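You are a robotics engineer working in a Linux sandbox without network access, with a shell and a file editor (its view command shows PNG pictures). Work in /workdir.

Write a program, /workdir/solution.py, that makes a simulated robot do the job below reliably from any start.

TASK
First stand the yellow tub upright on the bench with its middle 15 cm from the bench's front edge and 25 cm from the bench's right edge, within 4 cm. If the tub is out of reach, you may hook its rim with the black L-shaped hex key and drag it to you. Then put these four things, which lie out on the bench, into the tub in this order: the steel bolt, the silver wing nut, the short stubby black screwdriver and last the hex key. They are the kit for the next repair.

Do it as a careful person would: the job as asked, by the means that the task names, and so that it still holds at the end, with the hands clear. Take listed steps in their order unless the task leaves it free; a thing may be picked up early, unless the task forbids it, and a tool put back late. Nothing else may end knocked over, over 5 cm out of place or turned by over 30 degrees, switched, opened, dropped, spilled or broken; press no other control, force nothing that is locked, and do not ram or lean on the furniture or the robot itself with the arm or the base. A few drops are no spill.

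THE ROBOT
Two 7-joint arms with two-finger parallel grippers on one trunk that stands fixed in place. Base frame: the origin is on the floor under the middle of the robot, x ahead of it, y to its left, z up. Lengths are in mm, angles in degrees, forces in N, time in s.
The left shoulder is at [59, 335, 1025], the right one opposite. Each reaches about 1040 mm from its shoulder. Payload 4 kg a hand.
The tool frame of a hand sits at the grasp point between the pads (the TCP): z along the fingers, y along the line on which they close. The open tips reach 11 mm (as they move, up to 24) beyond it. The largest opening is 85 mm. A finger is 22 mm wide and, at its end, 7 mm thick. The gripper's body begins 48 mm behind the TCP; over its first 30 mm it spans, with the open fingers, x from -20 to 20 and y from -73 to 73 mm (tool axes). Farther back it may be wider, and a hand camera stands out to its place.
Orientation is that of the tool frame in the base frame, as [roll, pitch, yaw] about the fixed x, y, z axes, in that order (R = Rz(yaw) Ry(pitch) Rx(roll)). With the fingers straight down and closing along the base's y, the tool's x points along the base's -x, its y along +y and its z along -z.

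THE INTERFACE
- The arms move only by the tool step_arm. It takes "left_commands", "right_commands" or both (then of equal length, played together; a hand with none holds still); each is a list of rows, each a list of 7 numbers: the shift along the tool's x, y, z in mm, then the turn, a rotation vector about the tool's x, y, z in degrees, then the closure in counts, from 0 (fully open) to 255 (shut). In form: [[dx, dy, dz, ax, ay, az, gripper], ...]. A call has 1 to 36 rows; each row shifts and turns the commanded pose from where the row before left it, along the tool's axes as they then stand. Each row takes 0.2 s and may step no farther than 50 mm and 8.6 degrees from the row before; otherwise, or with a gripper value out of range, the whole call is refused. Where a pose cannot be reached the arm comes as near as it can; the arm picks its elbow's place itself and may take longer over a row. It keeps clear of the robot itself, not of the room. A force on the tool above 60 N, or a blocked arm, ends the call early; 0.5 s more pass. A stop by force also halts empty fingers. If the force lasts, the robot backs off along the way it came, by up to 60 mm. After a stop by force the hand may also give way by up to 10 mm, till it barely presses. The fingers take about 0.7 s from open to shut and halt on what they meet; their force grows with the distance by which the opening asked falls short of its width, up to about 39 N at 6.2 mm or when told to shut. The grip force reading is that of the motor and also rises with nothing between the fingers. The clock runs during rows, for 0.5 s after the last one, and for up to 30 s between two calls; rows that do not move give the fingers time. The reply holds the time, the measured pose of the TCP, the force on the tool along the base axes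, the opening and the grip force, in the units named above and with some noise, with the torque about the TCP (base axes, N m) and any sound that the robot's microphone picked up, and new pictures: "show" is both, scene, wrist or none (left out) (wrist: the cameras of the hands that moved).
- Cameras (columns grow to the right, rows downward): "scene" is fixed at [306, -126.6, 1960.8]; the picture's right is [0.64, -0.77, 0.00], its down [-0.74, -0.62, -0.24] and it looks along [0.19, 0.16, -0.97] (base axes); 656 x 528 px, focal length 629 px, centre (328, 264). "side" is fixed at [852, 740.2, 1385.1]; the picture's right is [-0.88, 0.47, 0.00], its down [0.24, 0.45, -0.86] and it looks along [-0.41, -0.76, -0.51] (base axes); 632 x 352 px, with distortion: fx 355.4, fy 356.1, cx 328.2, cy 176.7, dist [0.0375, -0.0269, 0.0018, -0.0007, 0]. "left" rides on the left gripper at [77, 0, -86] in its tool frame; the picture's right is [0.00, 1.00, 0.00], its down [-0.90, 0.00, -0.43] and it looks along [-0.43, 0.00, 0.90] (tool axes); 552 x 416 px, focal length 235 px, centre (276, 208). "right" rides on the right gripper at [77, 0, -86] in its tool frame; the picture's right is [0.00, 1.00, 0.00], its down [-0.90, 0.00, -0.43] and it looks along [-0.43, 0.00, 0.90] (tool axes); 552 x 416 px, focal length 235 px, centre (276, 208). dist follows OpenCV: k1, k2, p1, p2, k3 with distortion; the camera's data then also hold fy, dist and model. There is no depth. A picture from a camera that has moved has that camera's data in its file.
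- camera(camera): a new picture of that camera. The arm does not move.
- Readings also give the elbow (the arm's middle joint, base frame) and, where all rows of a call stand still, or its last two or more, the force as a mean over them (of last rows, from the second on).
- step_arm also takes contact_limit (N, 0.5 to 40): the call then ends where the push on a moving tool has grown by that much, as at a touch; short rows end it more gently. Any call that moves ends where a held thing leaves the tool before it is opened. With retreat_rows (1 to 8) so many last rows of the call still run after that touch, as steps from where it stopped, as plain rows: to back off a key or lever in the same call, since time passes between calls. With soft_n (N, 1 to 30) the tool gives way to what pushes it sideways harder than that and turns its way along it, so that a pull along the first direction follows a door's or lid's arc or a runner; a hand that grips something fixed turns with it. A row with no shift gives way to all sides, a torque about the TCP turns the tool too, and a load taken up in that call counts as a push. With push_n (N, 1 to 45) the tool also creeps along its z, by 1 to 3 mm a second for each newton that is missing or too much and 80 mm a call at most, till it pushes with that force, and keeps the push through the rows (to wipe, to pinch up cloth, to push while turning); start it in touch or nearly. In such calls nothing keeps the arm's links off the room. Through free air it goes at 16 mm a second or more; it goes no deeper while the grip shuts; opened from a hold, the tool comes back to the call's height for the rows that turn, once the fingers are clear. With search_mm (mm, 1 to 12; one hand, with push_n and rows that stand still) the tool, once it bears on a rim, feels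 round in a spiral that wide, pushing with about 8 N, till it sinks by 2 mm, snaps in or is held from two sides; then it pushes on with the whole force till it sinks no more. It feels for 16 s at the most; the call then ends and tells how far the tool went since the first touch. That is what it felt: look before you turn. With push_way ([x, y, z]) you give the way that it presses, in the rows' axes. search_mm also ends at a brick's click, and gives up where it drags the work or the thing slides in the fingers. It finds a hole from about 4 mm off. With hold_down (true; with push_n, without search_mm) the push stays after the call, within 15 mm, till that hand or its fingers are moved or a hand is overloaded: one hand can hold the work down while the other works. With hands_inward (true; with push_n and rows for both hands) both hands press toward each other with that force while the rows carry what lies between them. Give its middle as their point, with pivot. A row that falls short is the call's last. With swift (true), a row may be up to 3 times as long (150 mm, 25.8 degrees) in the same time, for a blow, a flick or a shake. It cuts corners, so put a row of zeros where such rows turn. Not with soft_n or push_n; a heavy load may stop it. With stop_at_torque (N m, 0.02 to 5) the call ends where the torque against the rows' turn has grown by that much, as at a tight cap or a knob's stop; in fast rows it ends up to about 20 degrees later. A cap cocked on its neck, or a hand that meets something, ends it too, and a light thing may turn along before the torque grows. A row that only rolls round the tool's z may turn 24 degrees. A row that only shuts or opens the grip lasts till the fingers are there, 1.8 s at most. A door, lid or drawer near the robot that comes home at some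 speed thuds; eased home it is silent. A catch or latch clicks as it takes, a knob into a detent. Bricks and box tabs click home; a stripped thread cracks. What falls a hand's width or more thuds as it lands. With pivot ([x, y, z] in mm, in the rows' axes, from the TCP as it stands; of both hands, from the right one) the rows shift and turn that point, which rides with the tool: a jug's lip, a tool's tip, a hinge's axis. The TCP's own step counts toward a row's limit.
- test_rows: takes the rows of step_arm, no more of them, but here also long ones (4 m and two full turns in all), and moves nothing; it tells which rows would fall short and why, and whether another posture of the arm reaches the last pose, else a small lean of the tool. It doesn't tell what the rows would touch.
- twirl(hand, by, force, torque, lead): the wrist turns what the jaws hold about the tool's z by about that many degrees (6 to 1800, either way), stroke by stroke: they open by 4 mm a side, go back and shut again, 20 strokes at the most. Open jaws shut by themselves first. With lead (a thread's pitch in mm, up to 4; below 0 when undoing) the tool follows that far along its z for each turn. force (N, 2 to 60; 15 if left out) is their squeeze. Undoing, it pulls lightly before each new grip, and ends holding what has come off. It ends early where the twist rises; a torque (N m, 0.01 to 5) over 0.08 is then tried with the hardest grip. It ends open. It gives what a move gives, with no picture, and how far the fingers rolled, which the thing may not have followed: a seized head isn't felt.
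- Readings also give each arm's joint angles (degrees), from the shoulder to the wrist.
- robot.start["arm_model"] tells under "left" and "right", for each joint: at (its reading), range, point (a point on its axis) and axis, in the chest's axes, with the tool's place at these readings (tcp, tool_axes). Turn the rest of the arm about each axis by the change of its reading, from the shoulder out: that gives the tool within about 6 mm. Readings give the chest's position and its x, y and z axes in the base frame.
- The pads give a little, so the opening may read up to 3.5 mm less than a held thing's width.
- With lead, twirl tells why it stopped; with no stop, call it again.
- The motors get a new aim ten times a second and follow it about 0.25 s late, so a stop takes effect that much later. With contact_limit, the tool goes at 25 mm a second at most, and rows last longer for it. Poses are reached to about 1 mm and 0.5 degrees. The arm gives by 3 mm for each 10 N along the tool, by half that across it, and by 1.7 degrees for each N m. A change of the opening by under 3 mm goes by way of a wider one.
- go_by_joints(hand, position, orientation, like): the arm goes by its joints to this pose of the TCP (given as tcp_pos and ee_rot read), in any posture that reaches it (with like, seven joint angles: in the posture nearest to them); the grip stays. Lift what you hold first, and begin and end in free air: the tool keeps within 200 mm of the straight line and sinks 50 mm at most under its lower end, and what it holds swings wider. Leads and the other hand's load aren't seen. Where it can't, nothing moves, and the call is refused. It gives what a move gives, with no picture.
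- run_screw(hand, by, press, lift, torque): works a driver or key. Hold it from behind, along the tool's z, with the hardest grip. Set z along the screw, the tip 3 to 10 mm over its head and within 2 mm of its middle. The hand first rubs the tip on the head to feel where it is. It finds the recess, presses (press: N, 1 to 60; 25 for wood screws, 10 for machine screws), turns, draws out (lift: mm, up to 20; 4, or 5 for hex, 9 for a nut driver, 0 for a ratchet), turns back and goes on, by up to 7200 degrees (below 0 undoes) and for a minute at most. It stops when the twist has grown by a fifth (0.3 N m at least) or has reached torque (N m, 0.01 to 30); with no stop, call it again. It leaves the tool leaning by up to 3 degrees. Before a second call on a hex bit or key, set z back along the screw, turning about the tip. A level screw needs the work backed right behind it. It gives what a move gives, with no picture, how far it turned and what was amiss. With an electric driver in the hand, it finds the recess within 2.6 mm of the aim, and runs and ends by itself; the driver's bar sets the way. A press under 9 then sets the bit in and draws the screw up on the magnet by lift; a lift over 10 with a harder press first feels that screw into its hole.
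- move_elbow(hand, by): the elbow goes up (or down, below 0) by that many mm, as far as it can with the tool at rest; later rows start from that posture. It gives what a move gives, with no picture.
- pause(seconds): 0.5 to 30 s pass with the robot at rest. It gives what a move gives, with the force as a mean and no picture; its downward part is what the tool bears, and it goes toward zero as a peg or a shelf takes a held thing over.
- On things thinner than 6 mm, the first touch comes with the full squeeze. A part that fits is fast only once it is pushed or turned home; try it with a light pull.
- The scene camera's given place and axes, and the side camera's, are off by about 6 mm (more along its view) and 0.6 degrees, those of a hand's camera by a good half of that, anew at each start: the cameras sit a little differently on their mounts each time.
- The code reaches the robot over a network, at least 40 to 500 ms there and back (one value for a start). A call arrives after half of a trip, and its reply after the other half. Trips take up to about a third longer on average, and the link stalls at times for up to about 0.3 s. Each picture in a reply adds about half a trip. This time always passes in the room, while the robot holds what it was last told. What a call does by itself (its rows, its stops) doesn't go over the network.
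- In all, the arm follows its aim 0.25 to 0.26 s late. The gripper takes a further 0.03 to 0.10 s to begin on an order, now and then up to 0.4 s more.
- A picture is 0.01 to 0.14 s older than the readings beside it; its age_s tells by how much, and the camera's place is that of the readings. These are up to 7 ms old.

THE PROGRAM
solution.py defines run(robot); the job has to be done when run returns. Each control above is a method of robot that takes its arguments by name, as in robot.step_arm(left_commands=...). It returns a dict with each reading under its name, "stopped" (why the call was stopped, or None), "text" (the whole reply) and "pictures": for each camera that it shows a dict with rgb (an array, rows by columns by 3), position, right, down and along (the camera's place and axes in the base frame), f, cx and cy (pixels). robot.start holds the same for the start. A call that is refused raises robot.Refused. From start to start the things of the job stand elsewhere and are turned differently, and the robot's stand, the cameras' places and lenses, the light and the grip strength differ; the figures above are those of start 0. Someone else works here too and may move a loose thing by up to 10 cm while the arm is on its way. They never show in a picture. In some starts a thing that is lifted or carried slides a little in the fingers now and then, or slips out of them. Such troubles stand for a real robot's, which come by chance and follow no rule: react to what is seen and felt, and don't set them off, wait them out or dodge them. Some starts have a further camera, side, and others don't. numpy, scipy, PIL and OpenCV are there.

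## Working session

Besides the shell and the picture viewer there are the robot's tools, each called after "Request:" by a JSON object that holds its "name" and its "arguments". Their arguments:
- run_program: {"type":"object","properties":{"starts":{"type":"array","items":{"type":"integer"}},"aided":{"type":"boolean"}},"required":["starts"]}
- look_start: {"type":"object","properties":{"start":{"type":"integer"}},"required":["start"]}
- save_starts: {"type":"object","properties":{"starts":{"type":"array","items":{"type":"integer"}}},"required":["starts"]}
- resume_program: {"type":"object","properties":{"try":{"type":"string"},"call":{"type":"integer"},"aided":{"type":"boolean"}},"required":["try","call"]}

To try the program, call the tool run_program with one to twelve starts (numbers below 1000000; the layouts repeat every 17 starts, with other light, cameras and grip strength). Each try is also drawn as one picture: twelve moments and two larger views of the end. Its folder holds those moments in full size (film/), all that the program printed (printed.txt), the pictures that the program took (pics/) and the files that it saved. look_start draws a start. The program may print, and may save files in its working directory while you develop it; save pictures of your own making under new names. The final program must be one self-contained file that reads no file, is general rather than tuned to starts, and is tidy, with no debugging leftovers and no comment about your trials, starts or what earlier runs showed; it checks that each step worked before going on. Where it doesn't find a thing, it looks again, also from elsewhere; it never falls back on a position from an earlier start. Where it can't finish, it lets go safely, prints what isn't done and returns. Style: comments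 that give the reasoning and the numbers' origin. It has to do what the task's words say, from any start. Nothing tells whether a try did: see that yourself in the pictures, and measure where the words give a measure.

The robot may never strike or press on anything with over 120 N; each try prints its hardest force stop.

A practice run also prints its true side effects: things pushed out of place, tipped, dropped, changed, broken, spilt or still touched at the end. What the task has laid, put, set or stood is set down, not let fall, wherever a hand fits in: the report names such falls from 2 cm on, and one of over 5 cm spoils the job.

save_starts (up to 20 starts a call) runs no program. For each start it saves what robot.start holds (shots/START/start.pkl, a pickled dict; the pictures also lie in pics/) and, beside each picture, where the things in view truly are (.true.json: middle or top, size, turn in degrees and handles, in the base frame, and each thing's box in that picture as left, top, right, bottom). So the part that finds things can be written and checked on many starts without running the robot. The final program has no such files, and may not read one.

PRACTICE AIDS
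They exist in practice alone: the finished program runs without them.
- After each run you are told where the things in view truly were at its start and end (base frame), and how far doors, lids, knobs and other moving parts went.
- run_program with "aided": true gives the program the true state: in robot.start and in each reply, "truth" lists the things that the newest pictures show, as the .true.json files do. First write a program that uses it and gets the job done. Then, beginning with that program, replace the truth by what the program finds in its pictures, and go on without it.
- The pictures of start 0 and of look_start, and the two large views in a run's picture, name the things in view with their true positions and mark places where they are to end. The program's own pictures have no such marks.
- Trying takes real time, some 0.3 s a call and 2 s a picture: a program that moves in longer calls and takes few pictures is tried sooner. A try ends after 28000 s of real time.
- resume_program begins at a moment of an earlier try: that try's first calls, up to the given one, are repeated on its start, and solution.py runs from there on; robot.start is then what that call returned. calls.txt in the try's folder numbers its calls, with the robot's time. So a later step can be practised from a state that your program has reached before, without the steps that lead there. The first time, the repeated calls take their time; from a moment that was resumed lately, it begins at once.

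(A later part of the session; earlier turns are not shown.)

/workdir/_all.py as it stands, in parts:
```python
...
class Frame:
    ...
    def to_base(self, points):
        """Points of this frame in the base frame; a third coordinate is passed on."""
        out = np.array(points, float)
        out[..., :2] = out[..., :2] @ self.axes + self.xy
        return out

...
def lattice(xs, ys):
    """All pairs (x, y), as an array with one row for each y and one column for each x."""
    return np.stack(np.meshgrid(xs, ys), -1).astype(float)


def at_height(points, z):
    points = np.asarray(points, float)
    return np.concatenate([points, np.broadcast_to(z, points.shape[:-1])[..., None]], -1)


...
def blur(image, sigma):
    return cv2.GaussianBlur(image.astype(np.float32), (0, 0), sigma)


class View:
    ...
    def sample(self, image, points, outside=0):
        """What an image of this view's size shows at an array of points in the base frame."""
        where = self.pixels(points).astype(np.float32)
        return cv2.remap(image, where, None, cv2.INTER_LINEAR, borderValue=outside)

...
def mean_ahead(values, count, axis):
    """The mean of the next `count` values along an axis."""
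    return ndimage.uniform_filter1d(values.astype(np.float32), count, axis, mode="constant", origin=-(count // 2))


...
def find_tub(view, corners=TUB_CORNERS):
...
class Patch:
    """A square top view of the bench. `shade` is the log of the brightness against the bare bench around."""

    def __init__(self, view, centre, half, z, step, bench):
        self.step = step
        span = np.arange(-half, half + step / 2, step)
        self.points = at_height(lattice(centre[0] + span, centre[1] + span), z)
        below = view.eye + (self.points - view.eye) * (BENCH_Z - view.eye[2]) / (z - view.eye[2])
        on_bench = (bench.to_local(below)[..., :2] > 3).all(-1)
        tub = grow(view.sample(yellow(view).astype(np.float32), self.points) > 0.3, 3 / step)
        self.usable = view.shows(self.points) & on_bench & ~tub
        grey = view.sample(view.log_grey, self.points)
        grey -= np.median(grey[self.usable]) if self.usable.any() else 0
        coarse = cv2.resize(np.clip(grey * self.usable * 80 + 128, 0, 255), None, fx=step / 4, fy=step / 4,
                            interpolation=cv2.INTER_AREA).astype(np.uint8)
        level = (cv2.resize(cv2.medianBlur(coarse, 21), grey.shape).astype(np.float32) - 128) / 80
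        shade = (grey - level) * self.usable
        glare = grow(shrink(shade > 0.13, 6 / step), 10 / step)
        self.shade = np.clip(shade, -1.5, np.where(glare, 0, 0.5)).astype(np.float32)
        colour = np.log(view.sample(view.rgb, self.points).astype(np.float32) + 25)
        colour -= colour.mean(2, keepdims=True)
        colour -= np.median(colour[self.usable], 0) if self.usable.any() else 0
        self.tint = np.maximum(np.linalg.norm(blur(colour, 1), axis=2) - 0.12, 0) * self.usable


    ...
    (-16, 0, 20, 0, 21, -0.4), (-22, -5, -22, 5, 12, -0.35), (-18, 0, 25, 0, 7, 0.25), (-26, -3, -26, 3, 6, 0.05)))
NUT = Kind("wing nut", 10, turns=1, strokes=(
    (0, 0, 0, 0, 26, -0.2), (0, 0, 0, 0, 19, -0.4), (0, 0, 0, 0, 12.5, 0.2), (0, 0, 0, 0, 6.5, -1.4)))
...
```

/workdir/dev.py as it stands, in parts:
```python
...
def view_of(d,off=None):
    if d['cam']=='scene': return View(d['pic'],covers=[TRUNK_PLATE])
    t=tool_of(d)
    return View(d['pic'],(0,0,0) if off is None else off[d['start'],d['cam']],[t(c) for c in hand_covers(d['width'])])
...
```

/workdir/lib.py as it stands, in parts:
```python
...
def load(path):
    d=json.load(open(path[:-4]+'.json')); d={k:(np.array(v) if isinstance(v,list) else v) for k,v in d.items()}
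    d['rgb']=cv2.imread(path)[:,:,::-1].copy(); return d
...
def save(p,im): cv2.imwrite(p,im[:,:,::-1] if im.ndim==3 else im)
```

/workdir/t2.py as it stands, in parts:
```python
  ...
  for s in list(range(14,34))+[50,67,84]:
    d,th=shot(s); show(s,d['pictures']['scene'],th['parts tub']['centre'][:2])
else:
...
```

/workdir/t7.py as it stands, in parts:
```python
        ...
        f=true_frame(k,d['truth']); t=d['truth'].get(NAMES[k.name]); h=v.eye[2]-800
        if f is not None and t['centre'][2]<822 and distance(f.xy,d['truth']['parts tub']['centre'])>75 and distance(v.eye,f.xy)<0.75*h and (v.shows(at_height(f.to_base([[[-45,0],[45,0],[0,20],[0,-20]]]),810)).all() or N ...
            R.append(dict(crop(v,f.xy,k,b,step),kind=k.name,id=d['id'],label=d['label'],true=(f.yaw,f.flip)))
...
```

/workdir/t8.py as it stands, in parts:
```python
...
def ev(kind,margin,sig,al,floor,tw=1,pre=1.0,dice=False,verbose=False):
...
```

```bash
cd /workdir && cat > t9.py <<'E'
from t8 import *
if sys.argv[1]=='a':
  k=replace(SCREWDRIVER,strokes=((-31,-1,-27,-1,33,-0.75),(-31,1,-27,1,33,-0.75),(-22,0,-9,0,26,-0.7),(-2,-7,-2,7,12,-0.55),(8,0,30,0,12,-0.25),(7,0,29,0,4,0.1),(34,0,42,0,6,-1.3)))
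  for a in [(14,4,1,.2),(14,2.5,1,.2)]: ev(k,*a,verbose=True)
else:
  ev(KEY,14,4,1,.2,verbose=True)
  ev(replace(BOLT,turns=180,strokes=((-19,0,19,0,21,-0.4),(-24,0,24,0,7,0.25))),14,4,1,.2,verbose=True)
E
time (python t9.py a > a.txt & python t9.py b; wait; cat a.txt)
```

```text
survey [(0.78, '12:8'), (0.8, '13:7'), (0.82, '5:8'), (0.83, '10:8'), (0.84, '5:4')] 
  F [(0.5, '8:10', [311, 494]), (0.5, '11:11', [313, 455]), (0.49, '0:11', [311, 456]), (0.49, '9:10', [311, 457]), (0.48, '2:11', [311, 456]), (0.48, '8:10', [311, 460])] 
  bad [('5:7', 1, 4), ('2:9', 0, 5), ('2:4', 0, 5)]
look [(0.76, '12:42'), (0.77, '12:39'), (0.83, '5:43'), (0.84, '7:39'), (0.84, '8:25')] 
  F [(0.56, '1:26', [309, 457]), (0.52, '1:26', [309, 427]), (0.5, '1:19', [307, 434]), (0.5, '1:26', [309, 487]), (0.49, '4:42', [310, 494]), (0.48, '2:19', [310, 443])] 
  bad []
pre|low [(0.68, '12:41'), (0.68, '12:44'), (0.76, '8:41'), (0.76, '12:40'), (0.79, '4:41')] 
  F [] 
  bad [('2:42', 0, 5)]
hex key 14 4 1 0.2 1.0 False  | survey T [0.78, 0.8, 0.82] med 0.90 bad 3/40 F [0.5, 0.5, 0.49] | look T [0.76, 0.77, 0.83] med 0.89 bad 0/26 F [0.56, 0.52, 0.5] | pre|low T [0.68, 0.68, 0.76] med 0.84 bad 1/43 F []
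survey [(0.57, '1:8'), (0.62, '0:9'), (0.63, '11:8'), (0.66, '11:4'), (0.67, '11:9')] 
  F [(0.58, '12:6', [269, 238]), (0.57, '3:10', [448, 828]), (0.56, '12:10', [447, 827]), (0.56, '7:6', [271, 237]), (0.56, '9:10', [453, 833]), (0.55, '4:10', [447, 826])] 
  bad [('0:9', 3, 6), ('2:4', 2, 8), ('13:7', 1, 6), ('1:4', 0, 5), ('2:8', 2, 8), ('5:7', 1, 5), ('4:8', 1, 4), ('4:9', 3, 7), ('1:9', 0, 5), ('7:8', 3, 5)]
look [(0.69, '11:19'), (0.74, '13:16'), (0.75, '0:19'), (0.75, '5:16'), (0.76, '8:18')] 
  F [(0.58, '12:13', [413, 296]), (0.57, '12:17', [264, 243]), (0.56, '1:26', [317, 429]), (0.54, '1:19', [313, 420]), (0.54, '8:17', [272, 244]), (0.53, '3:39', [316, 506])] 
  bad [('13:16', 1, 5), ('7:18', 3, 4)]
pre|low [(0.41, '11:21'), (0.57, '11:20'), (0.67, '3:20'), (0.69, '13:18'), (0.76, '7:20')] 
  F [] 
  bad [('3:20', 1, 9), ('4:19', 1, 4), ('4:20', 1, 4), ('2:20', 2, 4), ('2:21', 2, 4), ('1:21', 0, 5)]
bolt 14 4 1 0.2 1.0 False  | survey T [0.57, 0.62, 0.63] med 0.72 bad 10/30 F [0.58, 0.57, 0.56] | look T [0.69, 0.74, 0.75] med 0.78 bad 2/11 F [0.58, 0.57, 0.56] | pre|low T [0.41, 0.57, 0.67] med 0.79 bad 6/22 F []
survey [(0.47, '0:6'), (0.48, '2:7'), (0.48, '7:6'), (0.5, '8:6'), (0.52, '11:7')] 
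  F [(0.53, '10:4', [201, 393]), (0.53, '13:4', [186, 588]), (0.49, '3:4', [218, 552]), (0.49, '5:7', [57, 496]), (0.48, '4:4', [211, 632]), (0.48, '5:4', [56, 501])] 
  bad [('7:6', 2, 6), ('7:5', 2, 5), ('13:5', 3, 4), ('6:5', 0, 4), ('2:5', 2, 5), ('2:6', 2, 5)]
look [(0.35, '1:18'), (0.4, '0:32'), (0.4, '0:25'), (0.43, '11:14'), (0.46, '2:18')] 
  F [(0.6, '0:19', [148, 430]), (0.51, '7:18', [223, 443]), (0.46, '5:40', [57, 495]), (0.46, '5:43', [59, 494]), (0.46, '6:57', [167, 614]), (0.45, '1:40', [90, 649])] 
  bad [('0:32', 13, 0), ('0:25', 13, 0), ('11:14', 1, 5), ('11:18', 1, 5)]
pre|low [(0.42, '5:35'), (0.44, '1:34'), (0.44, '5:32'), (0.45, '13:32'), (0.45, '3:34')] 
  F [] 
  bad [('5:32', 12, 1), ('7:34', 2, 4), ('0:35', 1, 4), ('11:35', 1, 4)]
screwdriver 14 4 1 0.2 1.0 False  | survey T [0.47, 0.48, 0.48] med 0.58 bad 6/29 F [0.53, 0.53, 0.49] | look T [0.35, 0.4, 0.4] med 0.51 bad 4/19 F [0.6, 0.51, 0.46] | pre|low T [0.42, 0.44, 0.44] med 0.51 bad 4/24 F []
survey [(0.44, '0:6'), (0.44, '7:6'), (0.45, '2:7'), (0.46, '8:6'), (0.49, '3:6')] 
  F [(0.47, '10:4', [201, 393]), (0.46, '1:10', [90, 647]), (0.46, '1:9', [89, 638]), (0.46, '5:7', [57, 496]), (0.45, '5:4', [56, 501]), (0.45, '5:7', [15, 494])] 
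  bad [('7:6', 2, 6), ('10:5', 3, 4), ('7:5', 2, 5), ('2:5', 2, 5), ('6:5', 0, 4), ('2:6', 2, 5)]
look [(0.34, '0:32'), (0.34, '1:18'), (0.34, '0:25'), (0.4, '11:14'), (0.42, '8:32')] 
  F [(0.49, '0:19', [148, 430]), (0.45, '7:18', [223, 443]), (0.42, '1:40', [90, 649]), (0.41, '5:40', [57, 495]), (0.4, '5:43', [59, 494]), (0.4, '6:57', [167, 614])] 
  bad [('0:32', 13, 0), ('0:25', 13, 0), ('11:14', 1, 5)]
pre|low [(0.36, '5:35'), (0.39, '1:34'), (0.39, '13:32'), (0.39, '3:34'), (0.4, '2:35')] 
  F [] 
  bad [('7:34', 2, 4), ('5:32', 12, 1), ('11:35', 1, 4), ('0:35', 1, 4)]
screwdriver 14 2.5 1 0.2 1.0 False  | survey T [0.44, 0.44, 0.45] med 0.54 bad 6/29 F [0.47, 0.46, 0.46] | look T [0.34, 0.34, 0.34] med 0.45 bad 3/19 F [0.49, 0.45, 0.42] | pre|low T [0.36, 0.39, 0.39] med 0.46 bad 4/24 F []
real	2m0.211s
user	3m38.770s
sys	0m1.154s
```

```bash
cd /workdir && cat > t9.py <<'E'
from t8 import *
if sys.argv[1]=='a':
  k=replace(SCREWDRIVER,strokes=((-31,-1,-27,-1,33,-0.8),(-31,1,-27,1,33,-0.8),(-22,0,-9,0,26,-0.75),(-2,-7,-2,7,12,-0.6),(8,0,30,0,12,-0.25),(7,0,29,0,4,0.1),(34,0,42,0,6,-1.4)))
  for a in [(14,12,1,.2),(14,6,.75,.2),(14,3,.8,.2),(14,3,.65,.2)]: ev(k,*a,verbose=True)
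else:
  k=replace(BOLT,turns=180,strokes=((-19,0,19,0,21,-0.4),(-24,0,24,0,7,0.25)))
  ev(k,14,4,1,.2,tw=4,dice=True,verbose=True)
  ev(k,14,5,.8,.2,tw=4,dice=True,verbose=True)
  ev(BOLT,14,5,.8,.2,tw=4,dice=True,verbose=True)
  ev(BOLT,14,5,.8,.2,tw=4,verbose=True)
E
time (python t9.py a > a.txt & python t9.py b; wait; cat a.txt)
```

```text
survey [(0.57, '1:8'), (0.6, '0:9'), (0.62, '11:8'), (0.65, '11:9'), (0.65, '9:8')] 
  F [(0.59, '12:6', [269, 238]), (0.58, '1:4', [304, 557]), (0.55, '7:6', [271, 237]), (0.51, '3:10', [448, 828]), (0.51, '1:4', [300, 797]), (0.5, '12:10', [447, 827])] 
  bad [('0:9', 3, 6), ('13:7', 1, 6), ('2:4', 2, 8), ('5:7', 1, 5), ('4:8', 1, 4), ('2:8', 2, 8), ('1:4', 0, 5), ('4:9', 3, 7), ('7:8', 3, 5), ('1:9', 0, 5)]
look [(0.68, '5:16'), (0.68, '11:19'), (0.71, '0:19'), (0.72, '8:18'), (0.73, '13:16')] 
  F [(0.54, '1:19', [313, 420]), (0.54, '8:17', [272, 244]), (0.54, '5:15', [272, 245]), (0.53, '12:17', [264, 243]), (0.51, '12:13', [413, 296]), (0.5, '8:38', [271, 246])] 
  bad [('13:16', 1, 5), ('7:18', 3, 4)]
pre|low [(0.42, '11:21'), (0.56, '11:20'), (0.68, '5:18'), (0.69, '13:18'), (0.7, '3:20')] 
  F [] 
  bad [('3:20', 1, 9), ('2:21', 2, 4), ('4:19', 1, 4), ('2:20', 2, 4), ('4:20', 1, 4), ('1:21', 0, 5)]
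bolt 14 4 1 0.2 1.0 True  | survey T [0.57, 0.6, 0.62] med 0.69 bad 10/30 F [0.59, 0.58, 0.55] | look T [0.68, 0.68, 0.71] med 0.75 bad 2/11 F [0.54, 0.54, 0.54] | pre|low T [0.42, 0.56, 0.68] med 0.75 bad 6/22 F []
survey [(0.53, '1:8'), (0.58, '0:9'), (0.62, '11:8'), (0.66, '0:10'), (0.67, '8:7')] 
  F [(0.63, '1:4', [304, 557]), (0.59, '12:6', [269, 238]), (0.57, '7:6', [271, 237]), (0.54, '1:4', [300, 797]), (0.53, '8:6', [271, 241]), (0.53, '5:7', [277, 246])] 
  bad [('0:9', 3, 6), ('5:7', 1, 5), ('13:7', 1, 5), ('2:8', 2, 8), ('2:4', 2, 8), ('4:8', 1, 4), ('1:4', 0, 5), ('4:9', 3, 5), ('7:8', 3, 5), ('1:9', 0, 4)]
look [(0.7, '5:16'), (0.71, '11:19'), (0.72, '0:19'), (0.74, '8:18'), (0.77, '13:16')] 
  F [(0.58, '12:32', [146, 167]), (0.56, '12:17', [264, 243]), (0.55, '8:17', [272, 244]), (0.55, '5:15', [272, 245]), (0.54, '1:19', [313, 420]), (0.53, '8:38', [271, 246])] 
  bad []
pre|low [(0.44, '11:21'), (0.59, '11:20'), (0.68, '3:20'), (0.72, '13:18'), (0.72, '2:21')] 
  F [] 
  bad [('3:20', 1, 9), ('2:21', 2, 4), ('4:19', 1, 4), ('2:20', 2, 4), ('4:20', 1, 4), ('1:21', 0, 5)]
bolt 14 5 0.8 0.2 1.0 True  | survey T [0.53, 0.58, 0.62] med 0.71 bad 10/30 F [0.63, 0.59, 0.57] | look T [0.7, 0.71, 0.72] med 0.79 bad 0/11 F [0.58, 0.56, 0.55] | pre|low T [0.44, 0.59, 0.68] med 0.78 bad 6/22 F []
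survey [(0.54, '1:8'), (0.59, '0:9'), (0.63, '11:8'), (0.65, '11:9'), (0.66, '8:7')] 
  F [(0.64, '1:4', [304, 557]), (0.6, '12:6', [269, 238]), (0.58, '7:6', [271, 237]), (0.55, '1:4', [300, 797]), (0.54, '8:6', [271, 241]), (0.53, '5:7', [277, 246])] 
  bad [('1:8', 0, 6), ('0:9', 3, 5), ('11:8', 2, 4), ('11:9', 178, 2), ('8:7', 0, 8), ('0:10', 3, 5), ('5:7', 179, 5), ('0:4', 3, 5), ('2:11', 2, 5), ('12:10', 180, 3), ('11:10', 178, 5), ('2:8', 2, 4), ('2:4', 2, 6), ('1:4', 0, 5), ('1:9', 0, 4)]
look [(0.69, '11:19'), (0.71, '5:16'), (0.74, '0:19'), (0.75, '8:18'), (0.8, '13:16')] 
  F [(0.57, '12:32', [146, 167]), (0.56, '12:17', [264, 243]), (0.56, '1:19', [313, 420]), (0.56, '5:15', [272, 245]), (0.56, '8:17', [272, 244]), (0.54, '8:38', [271, 246])] 
  bad [('11:19', 178, 0), ('3:18', 179, 1)]
pre|low [(0.45, '11:21'), (0.59, '11:20'), (0.66, '2:21'), (0.68, '13:18'), (0.69, '5:18')] 
  F [] 
  bad [('11:21', 2, 7), ('11:20', 2, 5), ('2:21', 178, 5), ('13:18', 179, 4), ('5:18', 177, 5), ('3:20', 1, 7), ('1:21', 180, 5), ('3:19', 1, 6)]
bolt 14 5 0.8 0.2 1.0 True  | survey T [0.54, 0.59, 0.63] med 0.71 bad 15/30 F [0.64, 0.6, 0.58] | look T [0.69, 0.71, 0.74] med 0.81 bad 2/11 F [0.57, 0.56, 0.56] | pre|low T [0.45, 0.59, 0.66] med 0.76 bad 8/22 F []
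survey [(0.58, '1:8'), (0.65, '11:8'), (0.65, '0:9'), (0.68, '11:9'), (0.69, '11:4')] 
  F [(0.57, '3:10', [448, 828]), (0.57, '1:4', [300, 797]), (0.57, '1:4', [304, 557]), (0.57, '9:10', [453, 833]), (0.57, '0:11', [463, 842]), (0.57, '7:6', [271, 237])] 
  bad [('1:8', 0, 6), ('11:8', 2, 4), ('0:9', 3, 5), ('11:9', 178, 2), ('0:4', 3, 5), ('12:10', 180, 3), ('0:10', 3, 5), ('2:11', 2, 5), ('11:10', 178, 5), ('8:7', 0, 8), ('5:7', 179, 5), ('2:8', 2, 4), ('2:4', 2, 6), ('1:4', 0, 5), ('1:9', 0, 4)]
look [(0.7, '11:19'), (0.8, '0:19'), (0.8, '5:16'), (0.8, '8:18'), (0.81, '13:16')] 
  F [(0.63, '1:26', [317, 429]), (0.59, '4:42', [316, 522]), (0.58, '3:39', [316, 476]), (0.58, '1:19', [313, 420]), (0.57, '6:50', [315, 524]), (0.57, '3:39', [316, 506])] 
  bad [('11:19', 178, 0), ('3:18', 179, 1)]
pre|low [(0.45, '11:21'), (0.6, '11:20'), (0.67, '3:20'), (0.68, '13:18'), (0.73, '7:20')] 
  F [] 
  bad [('11:21', 2, 7), ('11:20', 2, 5), ('3:20', 1, 7), ('13:18', 179, 4), ('2:21', 178, 5), ('5:18', 177, 5), ('1:21', 180, 5), ('3:19', 1, 6)]
bolt 14 5 0.8 0.2 1.0 False  | survey T [0.58, 0.65, 0.65] med 0.77 bad 15/30 F [0.57, 0.57, 0.57] | look T [0.7, 0.8, 0.8] med 0.82 bad 2/11 F [0.63, 0.59, 0.58] | pre|low T [0.45, 0.6, 0.67] med 0.80 bad 8/22 F []
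survey [(0.51, '0:6'), (0.51, '8:6'), (0.53, '3:5'), (0.53, '11:7'), (0.54, '3:6')] 
  F [(0.56, '10:4', [201, 393]), (0.55, '10:4', [201, 443]), (0.51, '13:4', [186, 588]), (0.48, '10:4', [221, 419]), (0.47, '1:11', [399, 827]), (0.47, '3:10', [374, 778])] 
  bad [('3:5', 6, 8), ('3:6', 6, 8), ('8:5', 11, 11), ('5:5', 11, 9), ('13:5', 5, 8), ('6:5', 0, 5), ('2:5', 2, 5)]
look [(0.46, '11:14'), (0.51, '8:32'), (0.51, '3:32'), (0.51, '11:18'), (0.52, '1:33')] 
  F [(0.59, '7:18', [223, 443]), (0.58, '0:19', [148, 430]), (0.57, '4:18', [199, 602]), (0.48, '2:26', [144, 440]), (0.48, '3:39', [314, 504]), (0.48, '8:25', [156, 503])] 
  bad [('11:14', 1, 5), ('3:32', 10, 8), ('11:18', 1, 5), ('0:25', 7, 11), ('0:32', 7, 11), ('1:18', 9, 9), ('13:30', 9, 6)]
pre|low [(0.46, '8:33'), (0.47, '4:34'), (0.48, '5:32'), (0.48, '1:34'), (0.48, '8:34')] 
  F [] 
  bad [('8:33', 1, 4), ('4:34', 3, 4), ('5:32', 12, 1), ('8:34', 1, 4), ('11:34', 1, 4), ('11:35', 1, 5), ('12:34', 0, 5)]
screwdriver 14 12 1 0.2 1.0 False  | survey T [0.51, 0.51, 0.53] med 0.61 bad 7/29 F [0.56, 0.55, 0.51] | look T [0.46, 0.51, 0.51] med 0.55 bad 7/19 F [0.59, 0.58, 0.57] | pre|low T [0.46, 0.47, 0.48] med 0.57 bad 7/24 F []
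survey [(0.58, '3:6'), (0.6, '0:6'), (0.6, '3:5'), (0.62, '8:6'), (0.62, '11:7')] 
  F [(0.59, '10:4', [201, 393]), (0.57, '10:4', [201, 443]), (0.52, '10:4', [221, 419]), (0.5, '8:9', [150, 492]), (0.5, '8:4', [147, 492]), (0.49, '3:4', [218, 552])] 
  bad [('3:6', 6, 8), ('13:5', 1, 5), ('6:5', 0, 5), ('2:5', 2, 5)]
look [(0.54, '11:14'), (0.55, '0:25'), (0.57, '0:32'), (0.59, '3:32'), (0.59, '1:18')] 
  F [(0.6, '7:18', [223, 443]), (0.56, '0:19', [148, 430]), (0.55, '4:18', [199, 602]), (0.51, '8:25', [156, 503]), (0.5, '6:57', [167, 614]), (0.49, '6:53', [166, 590])] 
  bad [('11:14', 1, 6), ('0:25', 7, 11), ('0:32', 7, 11), ('1:18', 9, 9), ('11:18', 1, 5)]
pre|low [(0.46, '4:34'), (0.48, '8:34'), (0.51, '1:35'), (0.53, '11:35'), (0.53, '12:34')] 
  F [] 
  bad [('4:34', 3, 5), ('8:34', 1, 4), ('11:35', 1, 5), ('5:32', 12, 1), ('11:34', 1, 4), ('8:33', 1, 4)]
screwdriver 14 6 0.75 0.2 1.0 False  | survey T [0.58, 0.6, 0.6] med 0.68 bad 4/29 F [0.59, 0.57, 0.52] | look T [0.54, 0.55, 0.57] med 0.62 bad 5/19 F [0.6, 0.56, 0.55] | pre|low T [0.46, 0.48, 0.51] med 0.62 bad 6/24 F []
survey [(0.59, '3:6'), (0.62, '8:6'), (0.62, '0:6'), (0.63, '3:5'), (0.64, '11:7')] 
  F [(0.55, '10:4', [201, 393]), (0.53, '10:4', [201, 443]), (0.49, '8:9', [150, 492]), (0.49, '10:4', [221, 419]), (0.48, '3:4', [218, 552]), (0.48, '5:7', [57, 496])] 
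  bad [('13:5', 3, 4), ('6:5', 0, 4), ('2:5', 2, 5), ('2:6', 2, 5)]
look [(0.53, '0:25'), (0.55, '0:32'), (0.55, '11:14'), (0.59, '8:32'), (0.59, '3:32')] 
  F [(0.56, '7:18', [223, 443]), (0.5, '0:19', [148, 430]), (0.49, '8:25', [156, 503]), (0.48, '6:57', [167, 614]), (0.47, '4:18', [199, 602]), (0.46, '5:40', [57, 495])] 
  bad [('0:25', 7, 11), ('0:32', 7, 11), ('11:14', 1, 5), ('11:18', 1, 5), ('1:18', 9, 9)]
pre|low [(0.45, '4:34'), (0.47, '8:34'), (0.47, '1:35'), (0.5, '11:35'), (0.53, '12:34')] 
  F [] 
  bad [('8:34', 1, 4), ('11:35', 1, 4), ('5:32', 12, 1), ('0:35', 1, 4), ('7:34', 2, 4)]
screwdriver 14 3 0.8 0.2 1.0 False  | survey T [0.59, 0.62, 0.62] med 0.68 bad 4/29 F [0.55, 0.53, 0.49] | look T [0.53, 0.55, 0.55] med 0.62 bad 5/19 F [0.56, 0.5, 0.49] | pre|low T [0.45, 0.47, 0.47] med 0.61 bad 5/24 F []
survey [(0.71, '8:6'), (0.71, '11:7'), (0.72, '0:6'), (0.72, '1:6'), (0.72, '3:5')] 
  F [(0.61, '10:4', [201, 393]), (0.61, '1:11', [399, 827]), (0.6, '10:4', [201, 443]), (0.58, '3:10', [374, 778]), (0.58, '1:11', [375, 775]), (0.58, '3:10', [382, 830])] 
  bad [('3:5', 6, 8), ('3:6', 6, 8), ('5:5', 7, 7), ('13:5', 5, 8), ('5:6', 7, 6), ('6:5', 0, 5), ('2:5', 2, 5)]
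look [(0.64, '11:14'), (0.67, '3:32'), (0.67, '8:32'), (0.68, '4:32'), (0.69, '11:18')] 
  F [(0.61, '7:18', [223, 443]), (0.57, '8:18', [183, 314]), (0.56, '8:39', [219, 369]), (0.55, '8:39', [187, 389]), (0.55, '8:25', [156, 503]), (0.55, '8:18', [167, 356])] 
  bad [('11:14', 1, 6), ('11:18', 1, 5), ('0:25', 7, 11), ('0:32', 7, 11), ('5:30', 7, 4), ('1:18', 9, 9)]
pre|low [(0.47, '4:34'), (0.47, '8:34'), (0.51, '12:34'), (0.52, '1:35'), (0.54, '11:35')] 
  F [] 
  bad [('4:34', 177, 2), ('8:34', 175, 3), ('1:35', 175, 2), ('11:35', 175, 2), ('11:34', 1, 4), ('5:32', 12, 1), ('8:33', 1, 4)]
screwdriver 14 3 0.65 0.2 1.0 False  | survey T [0.71, 0.71, 0.72] med 0.76 bad 7/29 F [0.61, 0.61, 0.6] | look T [0.64, 0.67, 0.67] med 0.71 bad 6/19 F [0.61, 0.57, 0.56] | pre|low T [0.47, 0.47, 0.51] med 0.70 bad 7/24 F []
real	3m22.886s
user	5m5.734s
sys	0m1.098s
```

```bash
cd /workdir && cat > t10.py <<'E'
from dev import *
R=pickle.load(open('c0.pkl','rb'))+pickle.load(open('c1.pkl','rb')); ims=[]
for r in R:
    if r['kind']=='screwdriver' and r['true'] and re.search('driver (look|pre|low)',r['label']):
        I=r['shade'].astype(np.float32); im=cv2.cvtColor(np.clip(I*110+170,0,255).astype(np.uint8),cv2.COLOR_GRAY2RGB); im[~r['usable']]=(120,150,200)
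        M=cv2.getRotationMatrix2D((85,85),r['true'][0],2.0); M[:,2]+=(140-85,80-85)
        im=cv2.warpAffine(im,M,(280,160),flags=cv2.INTER_CUBIC); cv2.putText(im,r['id']+r['label'][18:],(2,12),0,.4,(255,0,0)); ims.append(im)
while len(ims)%6: ims.append(ims[0]*0)
lib.save('v/a.png',np.vstack([np.hstack(ims[i:i+6]) for i in range(0,len(ims),6)]))
E
python t10.py
```

```text
(no output)
```

View /workdir/v/a.png

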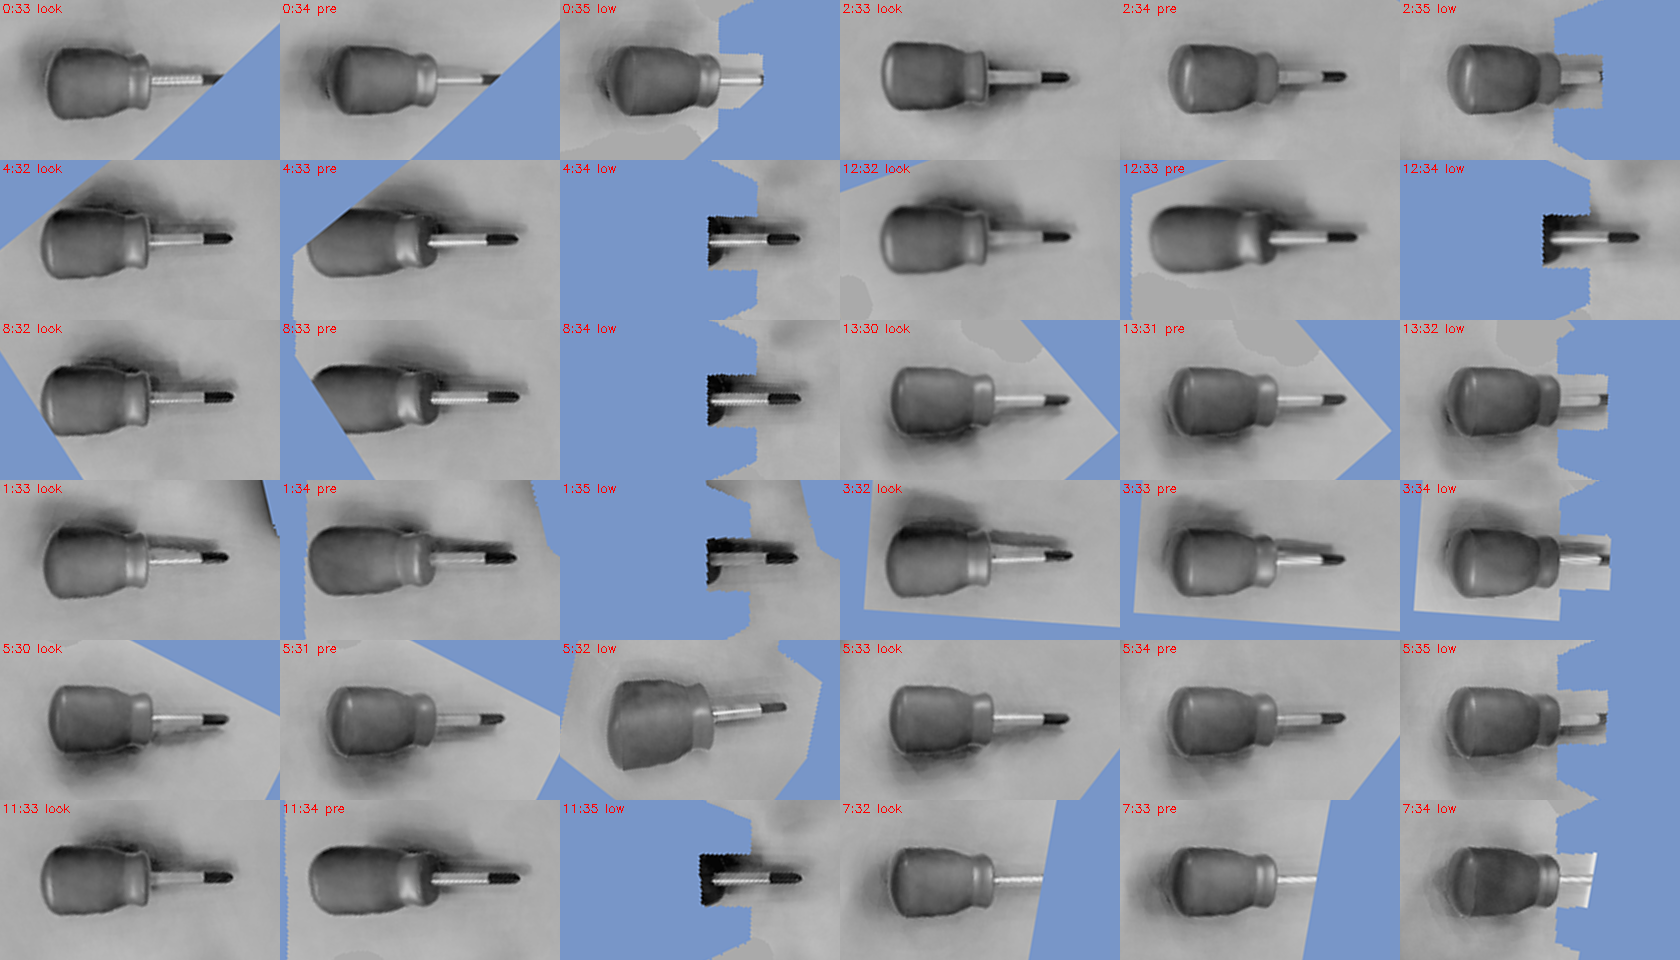

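```bash
cd /workdir && cat > t11.py <<'E'
from dev import *
D=pickle.load(open('set.pkl','rb')); OFF=pickle.load(open('off.pkl','rb')); rows=[]
for s in (0,1,2,3,4,5,7,8,11,12,13):
    row=[];ar=[]
    for d in [d for d in D if d['start']==s and 'check' in d['label']][:5]:
        v=view_of(d,OFF); tub=find_tub(v)[0]
        pts=at_height(tub.to_base(lattice(np.arange(-80,80),np.arange(-50,50))),812)
        rgb=v.sample(v.rgb,pts).astype(np.float32)+8
        inner=np.zeros((100,160),bool); inner[6:-6,9:-6]=1
        q=blur(np.log(rgb[...,2]/rgb[...,0]),0.7); q-=np.percentile(q[inner],35)
        L=blur(np.log(rgb[...,0]),0.7); L-=np.percentile(L[inner],65)
        m=((q>0.35)|(L<-0.9))&inner
        ar.append(int(m.sum()))
        im=np.clip(rgb-8,0,255).astype(np.uint8); o=im.copy(); o[m]=(0,0,255); row.append(np.hstack([im,o]))
    print(s,ar,np.diff(ar))
    while len(row)<5: row.append(row[0]*0)
    rows.append(np.hstack(row))
lib.save('v/a.png',np.vstack(rows))
E
python t11.py
```

```text
0 [636, 1290, 1522, 3038, 4059] [ 654  232 1516 1021]
1 [634, 1834, 2125, 3657, 3895] [1200  291 1532  238]
2 [602, 1216, 1535, 2991, 4151] [ 614  319 1456 1160]
3 [683, 1274, 1587, 2992, 4129] [ 591  313 1405 1137]
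4 [625, 1154, 1504, 3106, 4090] [ 529  350 1602  984]
5 [756, 1277, 1585, 3000, 3956] [ 521  308 1415  956]
7 [696, 1080, 1583, 3087, 4036] [ 384  503 1504  949]
8 [848, 1319, 1638, 3043, 4089] [ 471  319 1405 1046]
11 [677, 1154, 1465, 3019, 4126] [ 477  311 1554 1107]
12 [670, 1875, 2007, 3670, 4010] [1205  132 1663  340]
13 [651, 1723, 1921, 3523, 4255] [1072  198 1602  732]
```

View /workdir/v/a.png

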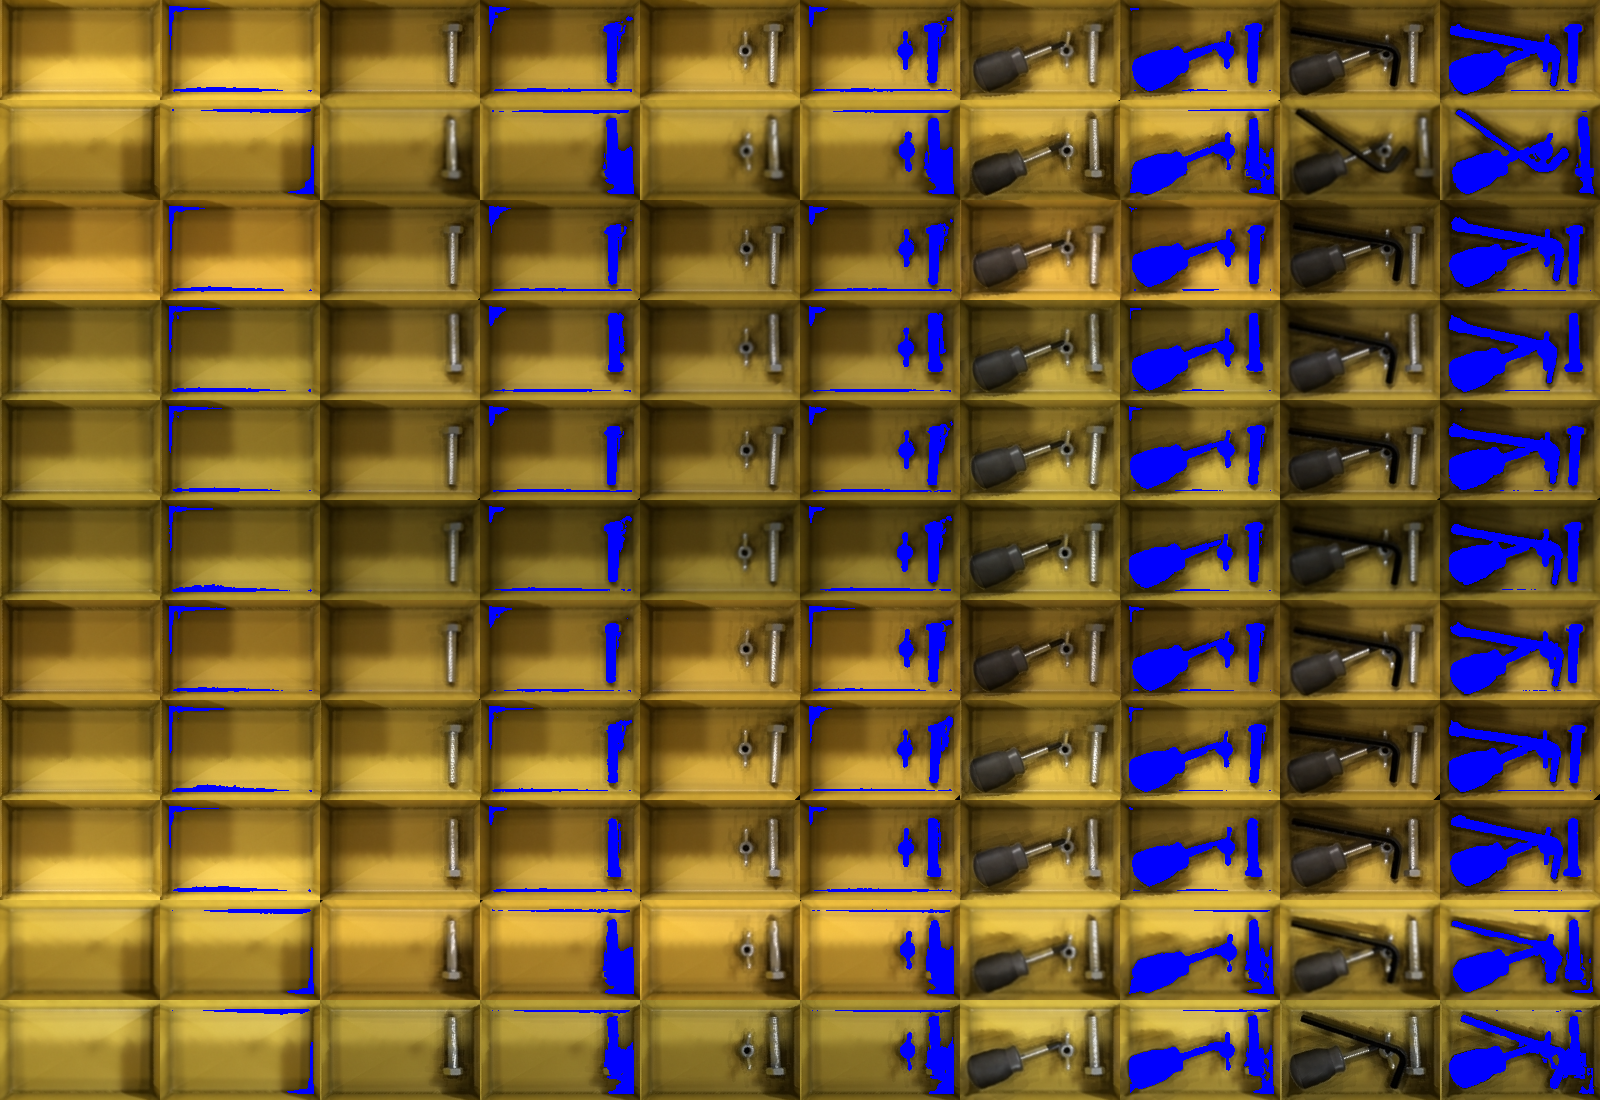

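```bash
cd /workdir && rm src/*.py && cat > src/a_base.py <<'E'
"""Stand the yellow tub at its place on the bench and pack the repair kit into it.

Lengths are in mm, angles in degrees, forces in N. Every place comes from the pictures of the run itself; the
constants are the sizes of the robot, the bench and the things, and the limits given with the robot's interface.

The job is a loop: look at the tub, do the first step that is still open, look again. A thing that was moved or
that slipped from the fingers thus only costs another turn of the loop.
"""
import functools
import itertools
from dataclasses import dataclass, replace

import cv2
import numpy as np
from scipy import ndimage, optimize
from scipy.spatial.transform import Rotation

BENCH_Z = 800.0  # the bench top above the floor; "height" below means above the bench top
GOAL = (150, 250)  # the tub's middle from the front edge and from the right edge, as the task gives it
GOAL_SLACK = 30  # the task allows 40; the rest covers errors in finding the edges and the tub


class Unfinished(Exception):
    """The job cannot be carried further."""


class Setback(Exception):
    """A step went wrong; the job goes on from a fresh look."""


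# ---------------------------------------------------------------------------------------------- geometry

def unit(angle):
    return np.array([np.cos(np.radians(angle)), np.sin(np.radians(angle))])


def heading(vector):
    return float(np.degrees(np.arctan2(vector[1], vector[0])))


def wrap(angle):
    return (angle + 180) % 360 - 180


def distance(a, b):
    return float(np.hypot(a[0] - b[0], a[1] - b[1]))


def lattice(xs, ys):
    """All pairs (x, y), as an array with a row for each y and a column for each x."""
    return np.stack(np.meshgrid(xs, ys), -1).astype(float)


def box(xs, ys, zs):
    """All triples (x, y, z) as a list: the corners of a box if two values are given for each."""
    return np.array(list(itertools.product(xs, ys, zs)), float)


def at_z(points, z):
    points = np.asarray(points, float)
    return np.concatenate([points, np.broadcast_to(z, points.shape[:-1])[..., None]], -1)


@dataclass(frozen=True)
class Frame:
    """A place and a turn on the bench. With flip -1 its y is mirrored, for a thing on its other side."""
    x: float
    y: float
    yaw: float = 0.0
    flip: int = 1

    @property
    def xy(self):
        return np.array([self.x, self.y], float)

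    @property
    def axes(self):
        return np.array([unit(self.yaw), self.flip * unit(self.yaw + 90)])

    def to_base(self, points):
        """Points of this frame in the base frame; a third coordinate is passed on."""
        out = np.array(points, float)
        out[..., :2] = out[..., :2] @ self.axes + self.xy
        return out

    def to_local(self, points):
        out = np.array(points, float)
        out[..., :2] = (out[..., :2] - self.xy) @ self.axes.T
        return out


def stroke_gap(stroke, points):
    """The distance of points from a round-ended stroke (x0, y0, x1, y1, width, ...), below 0 inside it."""
    start, end = np.array(stroke[:2], float), np.array(stroke[2:4], float)
    share = np.clip((points - start) @ (end - start) / max(np.sum((end - start) ** 2), 1e-9), 0, 1)
    return np.linalg.norm(points - start - share[..., None] * (end - start), axis=-1) - stroke[4] / 2


def hull_gap(corners, points):
    """How far points lie outside the convex outline of some corners, below 0 inside it."""
    start = corners[cv2.convexHull(corners.astype(np.float32), returnPoints=False).ravel()]
    edge = np.roll(start, -1, 0) - start
    outward = edge[:, ::-1] * (1, -1) / np.linalg.norm(edge, axis=1, keepdims=True)
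    return (points @ outward.T - (start * outward).sum(1)).max(-1)


# ---------------------------------------------------------------------------------------------- pictures

def disc(radius):
    size = 2 * int(round(radius)) + 1
    return cv2.getStructuringElement(cv2.MORPH_ELLIPSE, (size, size))


def grow(mask, radius):
    return cv2.dilate(mask.astype(np.uint8), disc(radius)) > 0


def shrink(mask, radius):
    return cv2.erode(mask.astype(np.uint8), disc(radius)) > 0


def blur(image, sigma):
    return cv2.GaussianBlur(image.astype(np.float32), (0, 0), sigma)


class View:
    """A picture with its camera. `covers` are boxes round those parts of the robot that are in the picture."""

    def __init__(self, picture, covers=(), offset=(0, 0, 0)):
        self.rgb = np.asarray(picture["rgb"], np.float32)
        self.axes = np.array([picture["right"], picture["down"], picture["along"]], float)
        self.eye = np.array(picture["position"], float) + np.asarray(offset) @ self.axes
        self.focal = picture["f"]
        self.centre = np.array([picture["cx"], picture["cy"]]) - 0.5  # OpenCV counts from a pixel's middle
        self.clear = np.ones(self.rgb.shape[:2], np.uint8)
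        for corners in covers:
            cv2.fillConvexPoly(self.clear, cv2.convexHull(self.pixels(corners).round().astype(np.int32)), 0)
        # Differences of the logarithm do not depend on the light's strength; the 8 tames the grain in black.
        self.log_grey = np.log(self.rgb.mean(2) + 8)
        # The tub has far less blue than green, under any colour cast, and its green is about 0.8 of its red.
        red, green, blue = np.moveaxis(blur(self.rgb, 0.7), 2, 0)
        self.yellow = (blue < 0.7 * green - 6) & (green > 0.62 * red) & (green < 1.05 * red) & (self.clear > 0)

    def pixels(self, points):
        seen = (np.asarray(points, float) - self.eye) @ self.axes.T
        return self.focal * seen[..., :2] / np.maximum(seen[..., 2:], 1.0) + self.centre

    def on_plane(self, pixels, z):
        rays = at_z((np.asarray(pixels, float) - self.centre) / self.focal, 1.0) @ self.axes
        return self.eye + rays * (z - self.eye[2]) / np.minimum(rays[..., 2:], -0.05)

    def sample(self, image, points):
        """What an image of this view's size shows at a 2-D array of points in the base frame."""
        return cv2.remap(image.astype(np.float32), self.pixels(points).astype(np.float32), None, cv2.INTER_LINEAR)

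    def shows(self, points):
        return self.sample(self.clear, points) > 0.99
E
cat > src/b_bench.py <<'E'


# ---------------------------------------------------------------------------------------------- the bench
# The bench's frame has its origin at the front right corner, x into the bench and y along the front edge.

TRUNK_PLATE = box((-130, 180), (-485, 485), (660, 780))  # the plate under the arms has edges like a bench's


def edge_marks(view, frame, xs, ys):
    """How clearly (0 to 1) an edge runs along a frame's y, and along its x, at each point of a lattice."""
    points = at_z(frame.to_base(lattice(xs, ys)), BENCH_Z)
    seen = shrink(view.shows(points), 3)
    slope_y, slope_x = np.abs(np.gradient(blur(view.sample(view.log_grey, points), 0.8)))
    marks = []
    for across, along, window in ((slope_x, slope_y, (1, 5)), (slope_y, slope_x, (5, 1))):
        # Only the crest of a slope counts, so soft shadows leave no mark. Bench and floor are so alike that
        # a crest of 1.5 % must count in full.
        crest = (across - ndimage.minimum_filter(across, window)) * (across >= ndimage.maximum_filter(across, window))
        marks.append(np.clip((crest - 2 * along) / 0.015, 0, 1) * seen)
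    return ndimage.maximum_filter1d(marks[0], 3, 1), ndimage.maximum_filter1d(marks[1], 3, 0)


def guess_corners(view, tub):
    """Up to four likely bench frames, the best first: two long edges at right angles with the tub inside."""
    def mean_ahead(marks, length, axis):
        return ndimage.uniform_filter1d(marks, length // step, axis, mode="constant", origin=-(length // step // 2))

    step = 5
    xs, ys = np.arange(-760, 400, step), np.arange(-600, 900, step)
    guesses = []
    for yaw in np.arange(-60, 60.1, 1.0):
        frame = Frame(*tub, yaw)
        front, right = edge_marks(view, frame, xs, ys)
        between_robot_and_tub = (xs > frame.to_local([0, 0])[0] + 100) & (xs < -50)
        score = mean_ahead(front, 800, 0) * mean_ahead(right, 450, 1) * between_robot_and_tub * (ys < 0)[:, None]
        peaks = np.argwhere((score == ndimage.maximum_filter(score, 9)) & (score > 0.4 * score.max()))
        guesses += [(score[i, j], Frame(*frame.to_base([xs[j], ys[i]]), yaw)) for i, j in peaks]
    kept = []
    for _, frame in sorted(guesses, key=lambda guess: -guess[0]):
        if len(kept) < 4 and all(distance(frame.xy, other.xy) > 35 for other in kept):
            kept.append(frame)
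    return kept


def refine_corner(views, guess):
    """The bench frame that hand views show near a guess, and the length seen of its less clear edge.

    The scene camera's error puts a guess up to 30 mm and 1.5 degrees off. An edge that is not at the bench's
    height lies elsewhere in each view, and so finds no support here.
    """
    step = 2
    xs, ys = np.arange(-40, 330, step), np.arange(-40, 450, step)
    near = slice(0, 80 // step)
    fits = []
    for turn in np.arange(-2.5, 2.6, 0.25):
        frame = replace(guess, yaw=guess.yaw + turn)
        marks = [edge_marks(view, frame, xs, ys) for view in views]
        front = ndimage.gaussian_filter1d(np.mean([m[0][:, near].sum(0) for m in marks], 0), 0.7) * step
        right = ndimage.gaussian_filter1d(np.mean([m[1][near].sum(1) for m in marks], 0), 0.7) * step
        corner = Frame(*frame.to_base([xs[front.argmax()], ys[right.argmax()]]), frame.yaw)
        fits.append((front.max() + right.max(), corner, min(front.max(), right.max())))
    return max(fits, key=lambda fit: fit[0])[1:]
E
cat > src/c_tub.py <<'E'


# ---------------------------------------------------------------------------------------------- the tub
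# The tub's frame has its origin at the middle and x toward the end with the notch and the label.

TUB_OUTSIDE = np.array([78.5, 49.0])  # half sizes at the rim
TUB_INSIDE = np.array([75.0, 46.0])
TUB_HEIGHT, TUB_FLOOR = 70.0, 3.5
NOTCH_HALF_WIDTH, NOTCH_HEIGHT = 37.0, 40.0
TUB_CORNERS = np.vstack([box((-78.5, 78.5), (-49, 49), [BENCH_Z + TUB_HEIGHT]), box((-76, 76), (-47, 47), [BENCH_Z])])
TUB_CELLS = lattice(np.arange(-80, 81), np.arange(-50, 51))  # the 1 mm lattice on which its contents are kept


def tub_blob(view):
    """The largest yellow area, with the pieces that things in front of it cut off; None if there is none."""
    count, labels, stats, _ = cv2.connectedComponentsWithStats(grow(view.yellow, 2).astype(np.uint8))
    areas = stats[1:, cv2.CC_STAT_AREA]
    if count < 2 or areas.max() < 300:  # the whole tub covers 1000 px or more even for the scene camera
        return None
    return view.yellow & np.isin(labels, 1 + np.flatnonzero(areas > 0.2 * areas.max()))


def fit_tub(view, before=None):
    """The frame of an upright tub that best explains the yellow outline, and the misfit in mm.

    The outline is the same after half a turn, so the turn nearest to the frame `before` is chosen.
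    """
    blob = tub_blob(view)
    if blob is None:
        return None, np.inf
    contour = np.vstack(cv2.findContours(blob.astype(np.uint8), cv2.RETR_EXTERNAL, cv2.CHAIN_APPROX_NONE)[0])[:, 0]
    # Dents (notch, contents) and the cuts by the fingers or the picture's border are not the tub's outline.
    uncut = ndimage.binary_erosion(view.clear, iterations=3)[contour[:, 1], contour[:, 0]]
    contour = contour.astype(float)
    outline = contour[uncut & (hull_gap(contour, contour) > -2.5)]
    if len(outline) < 40:
        return None, np.inf
    middle = view.on_plane(np.argwhere(blob).mean(0)[::-1], BENCH_Z + TUB_HEIGHT / 2)

    def misses(pose):
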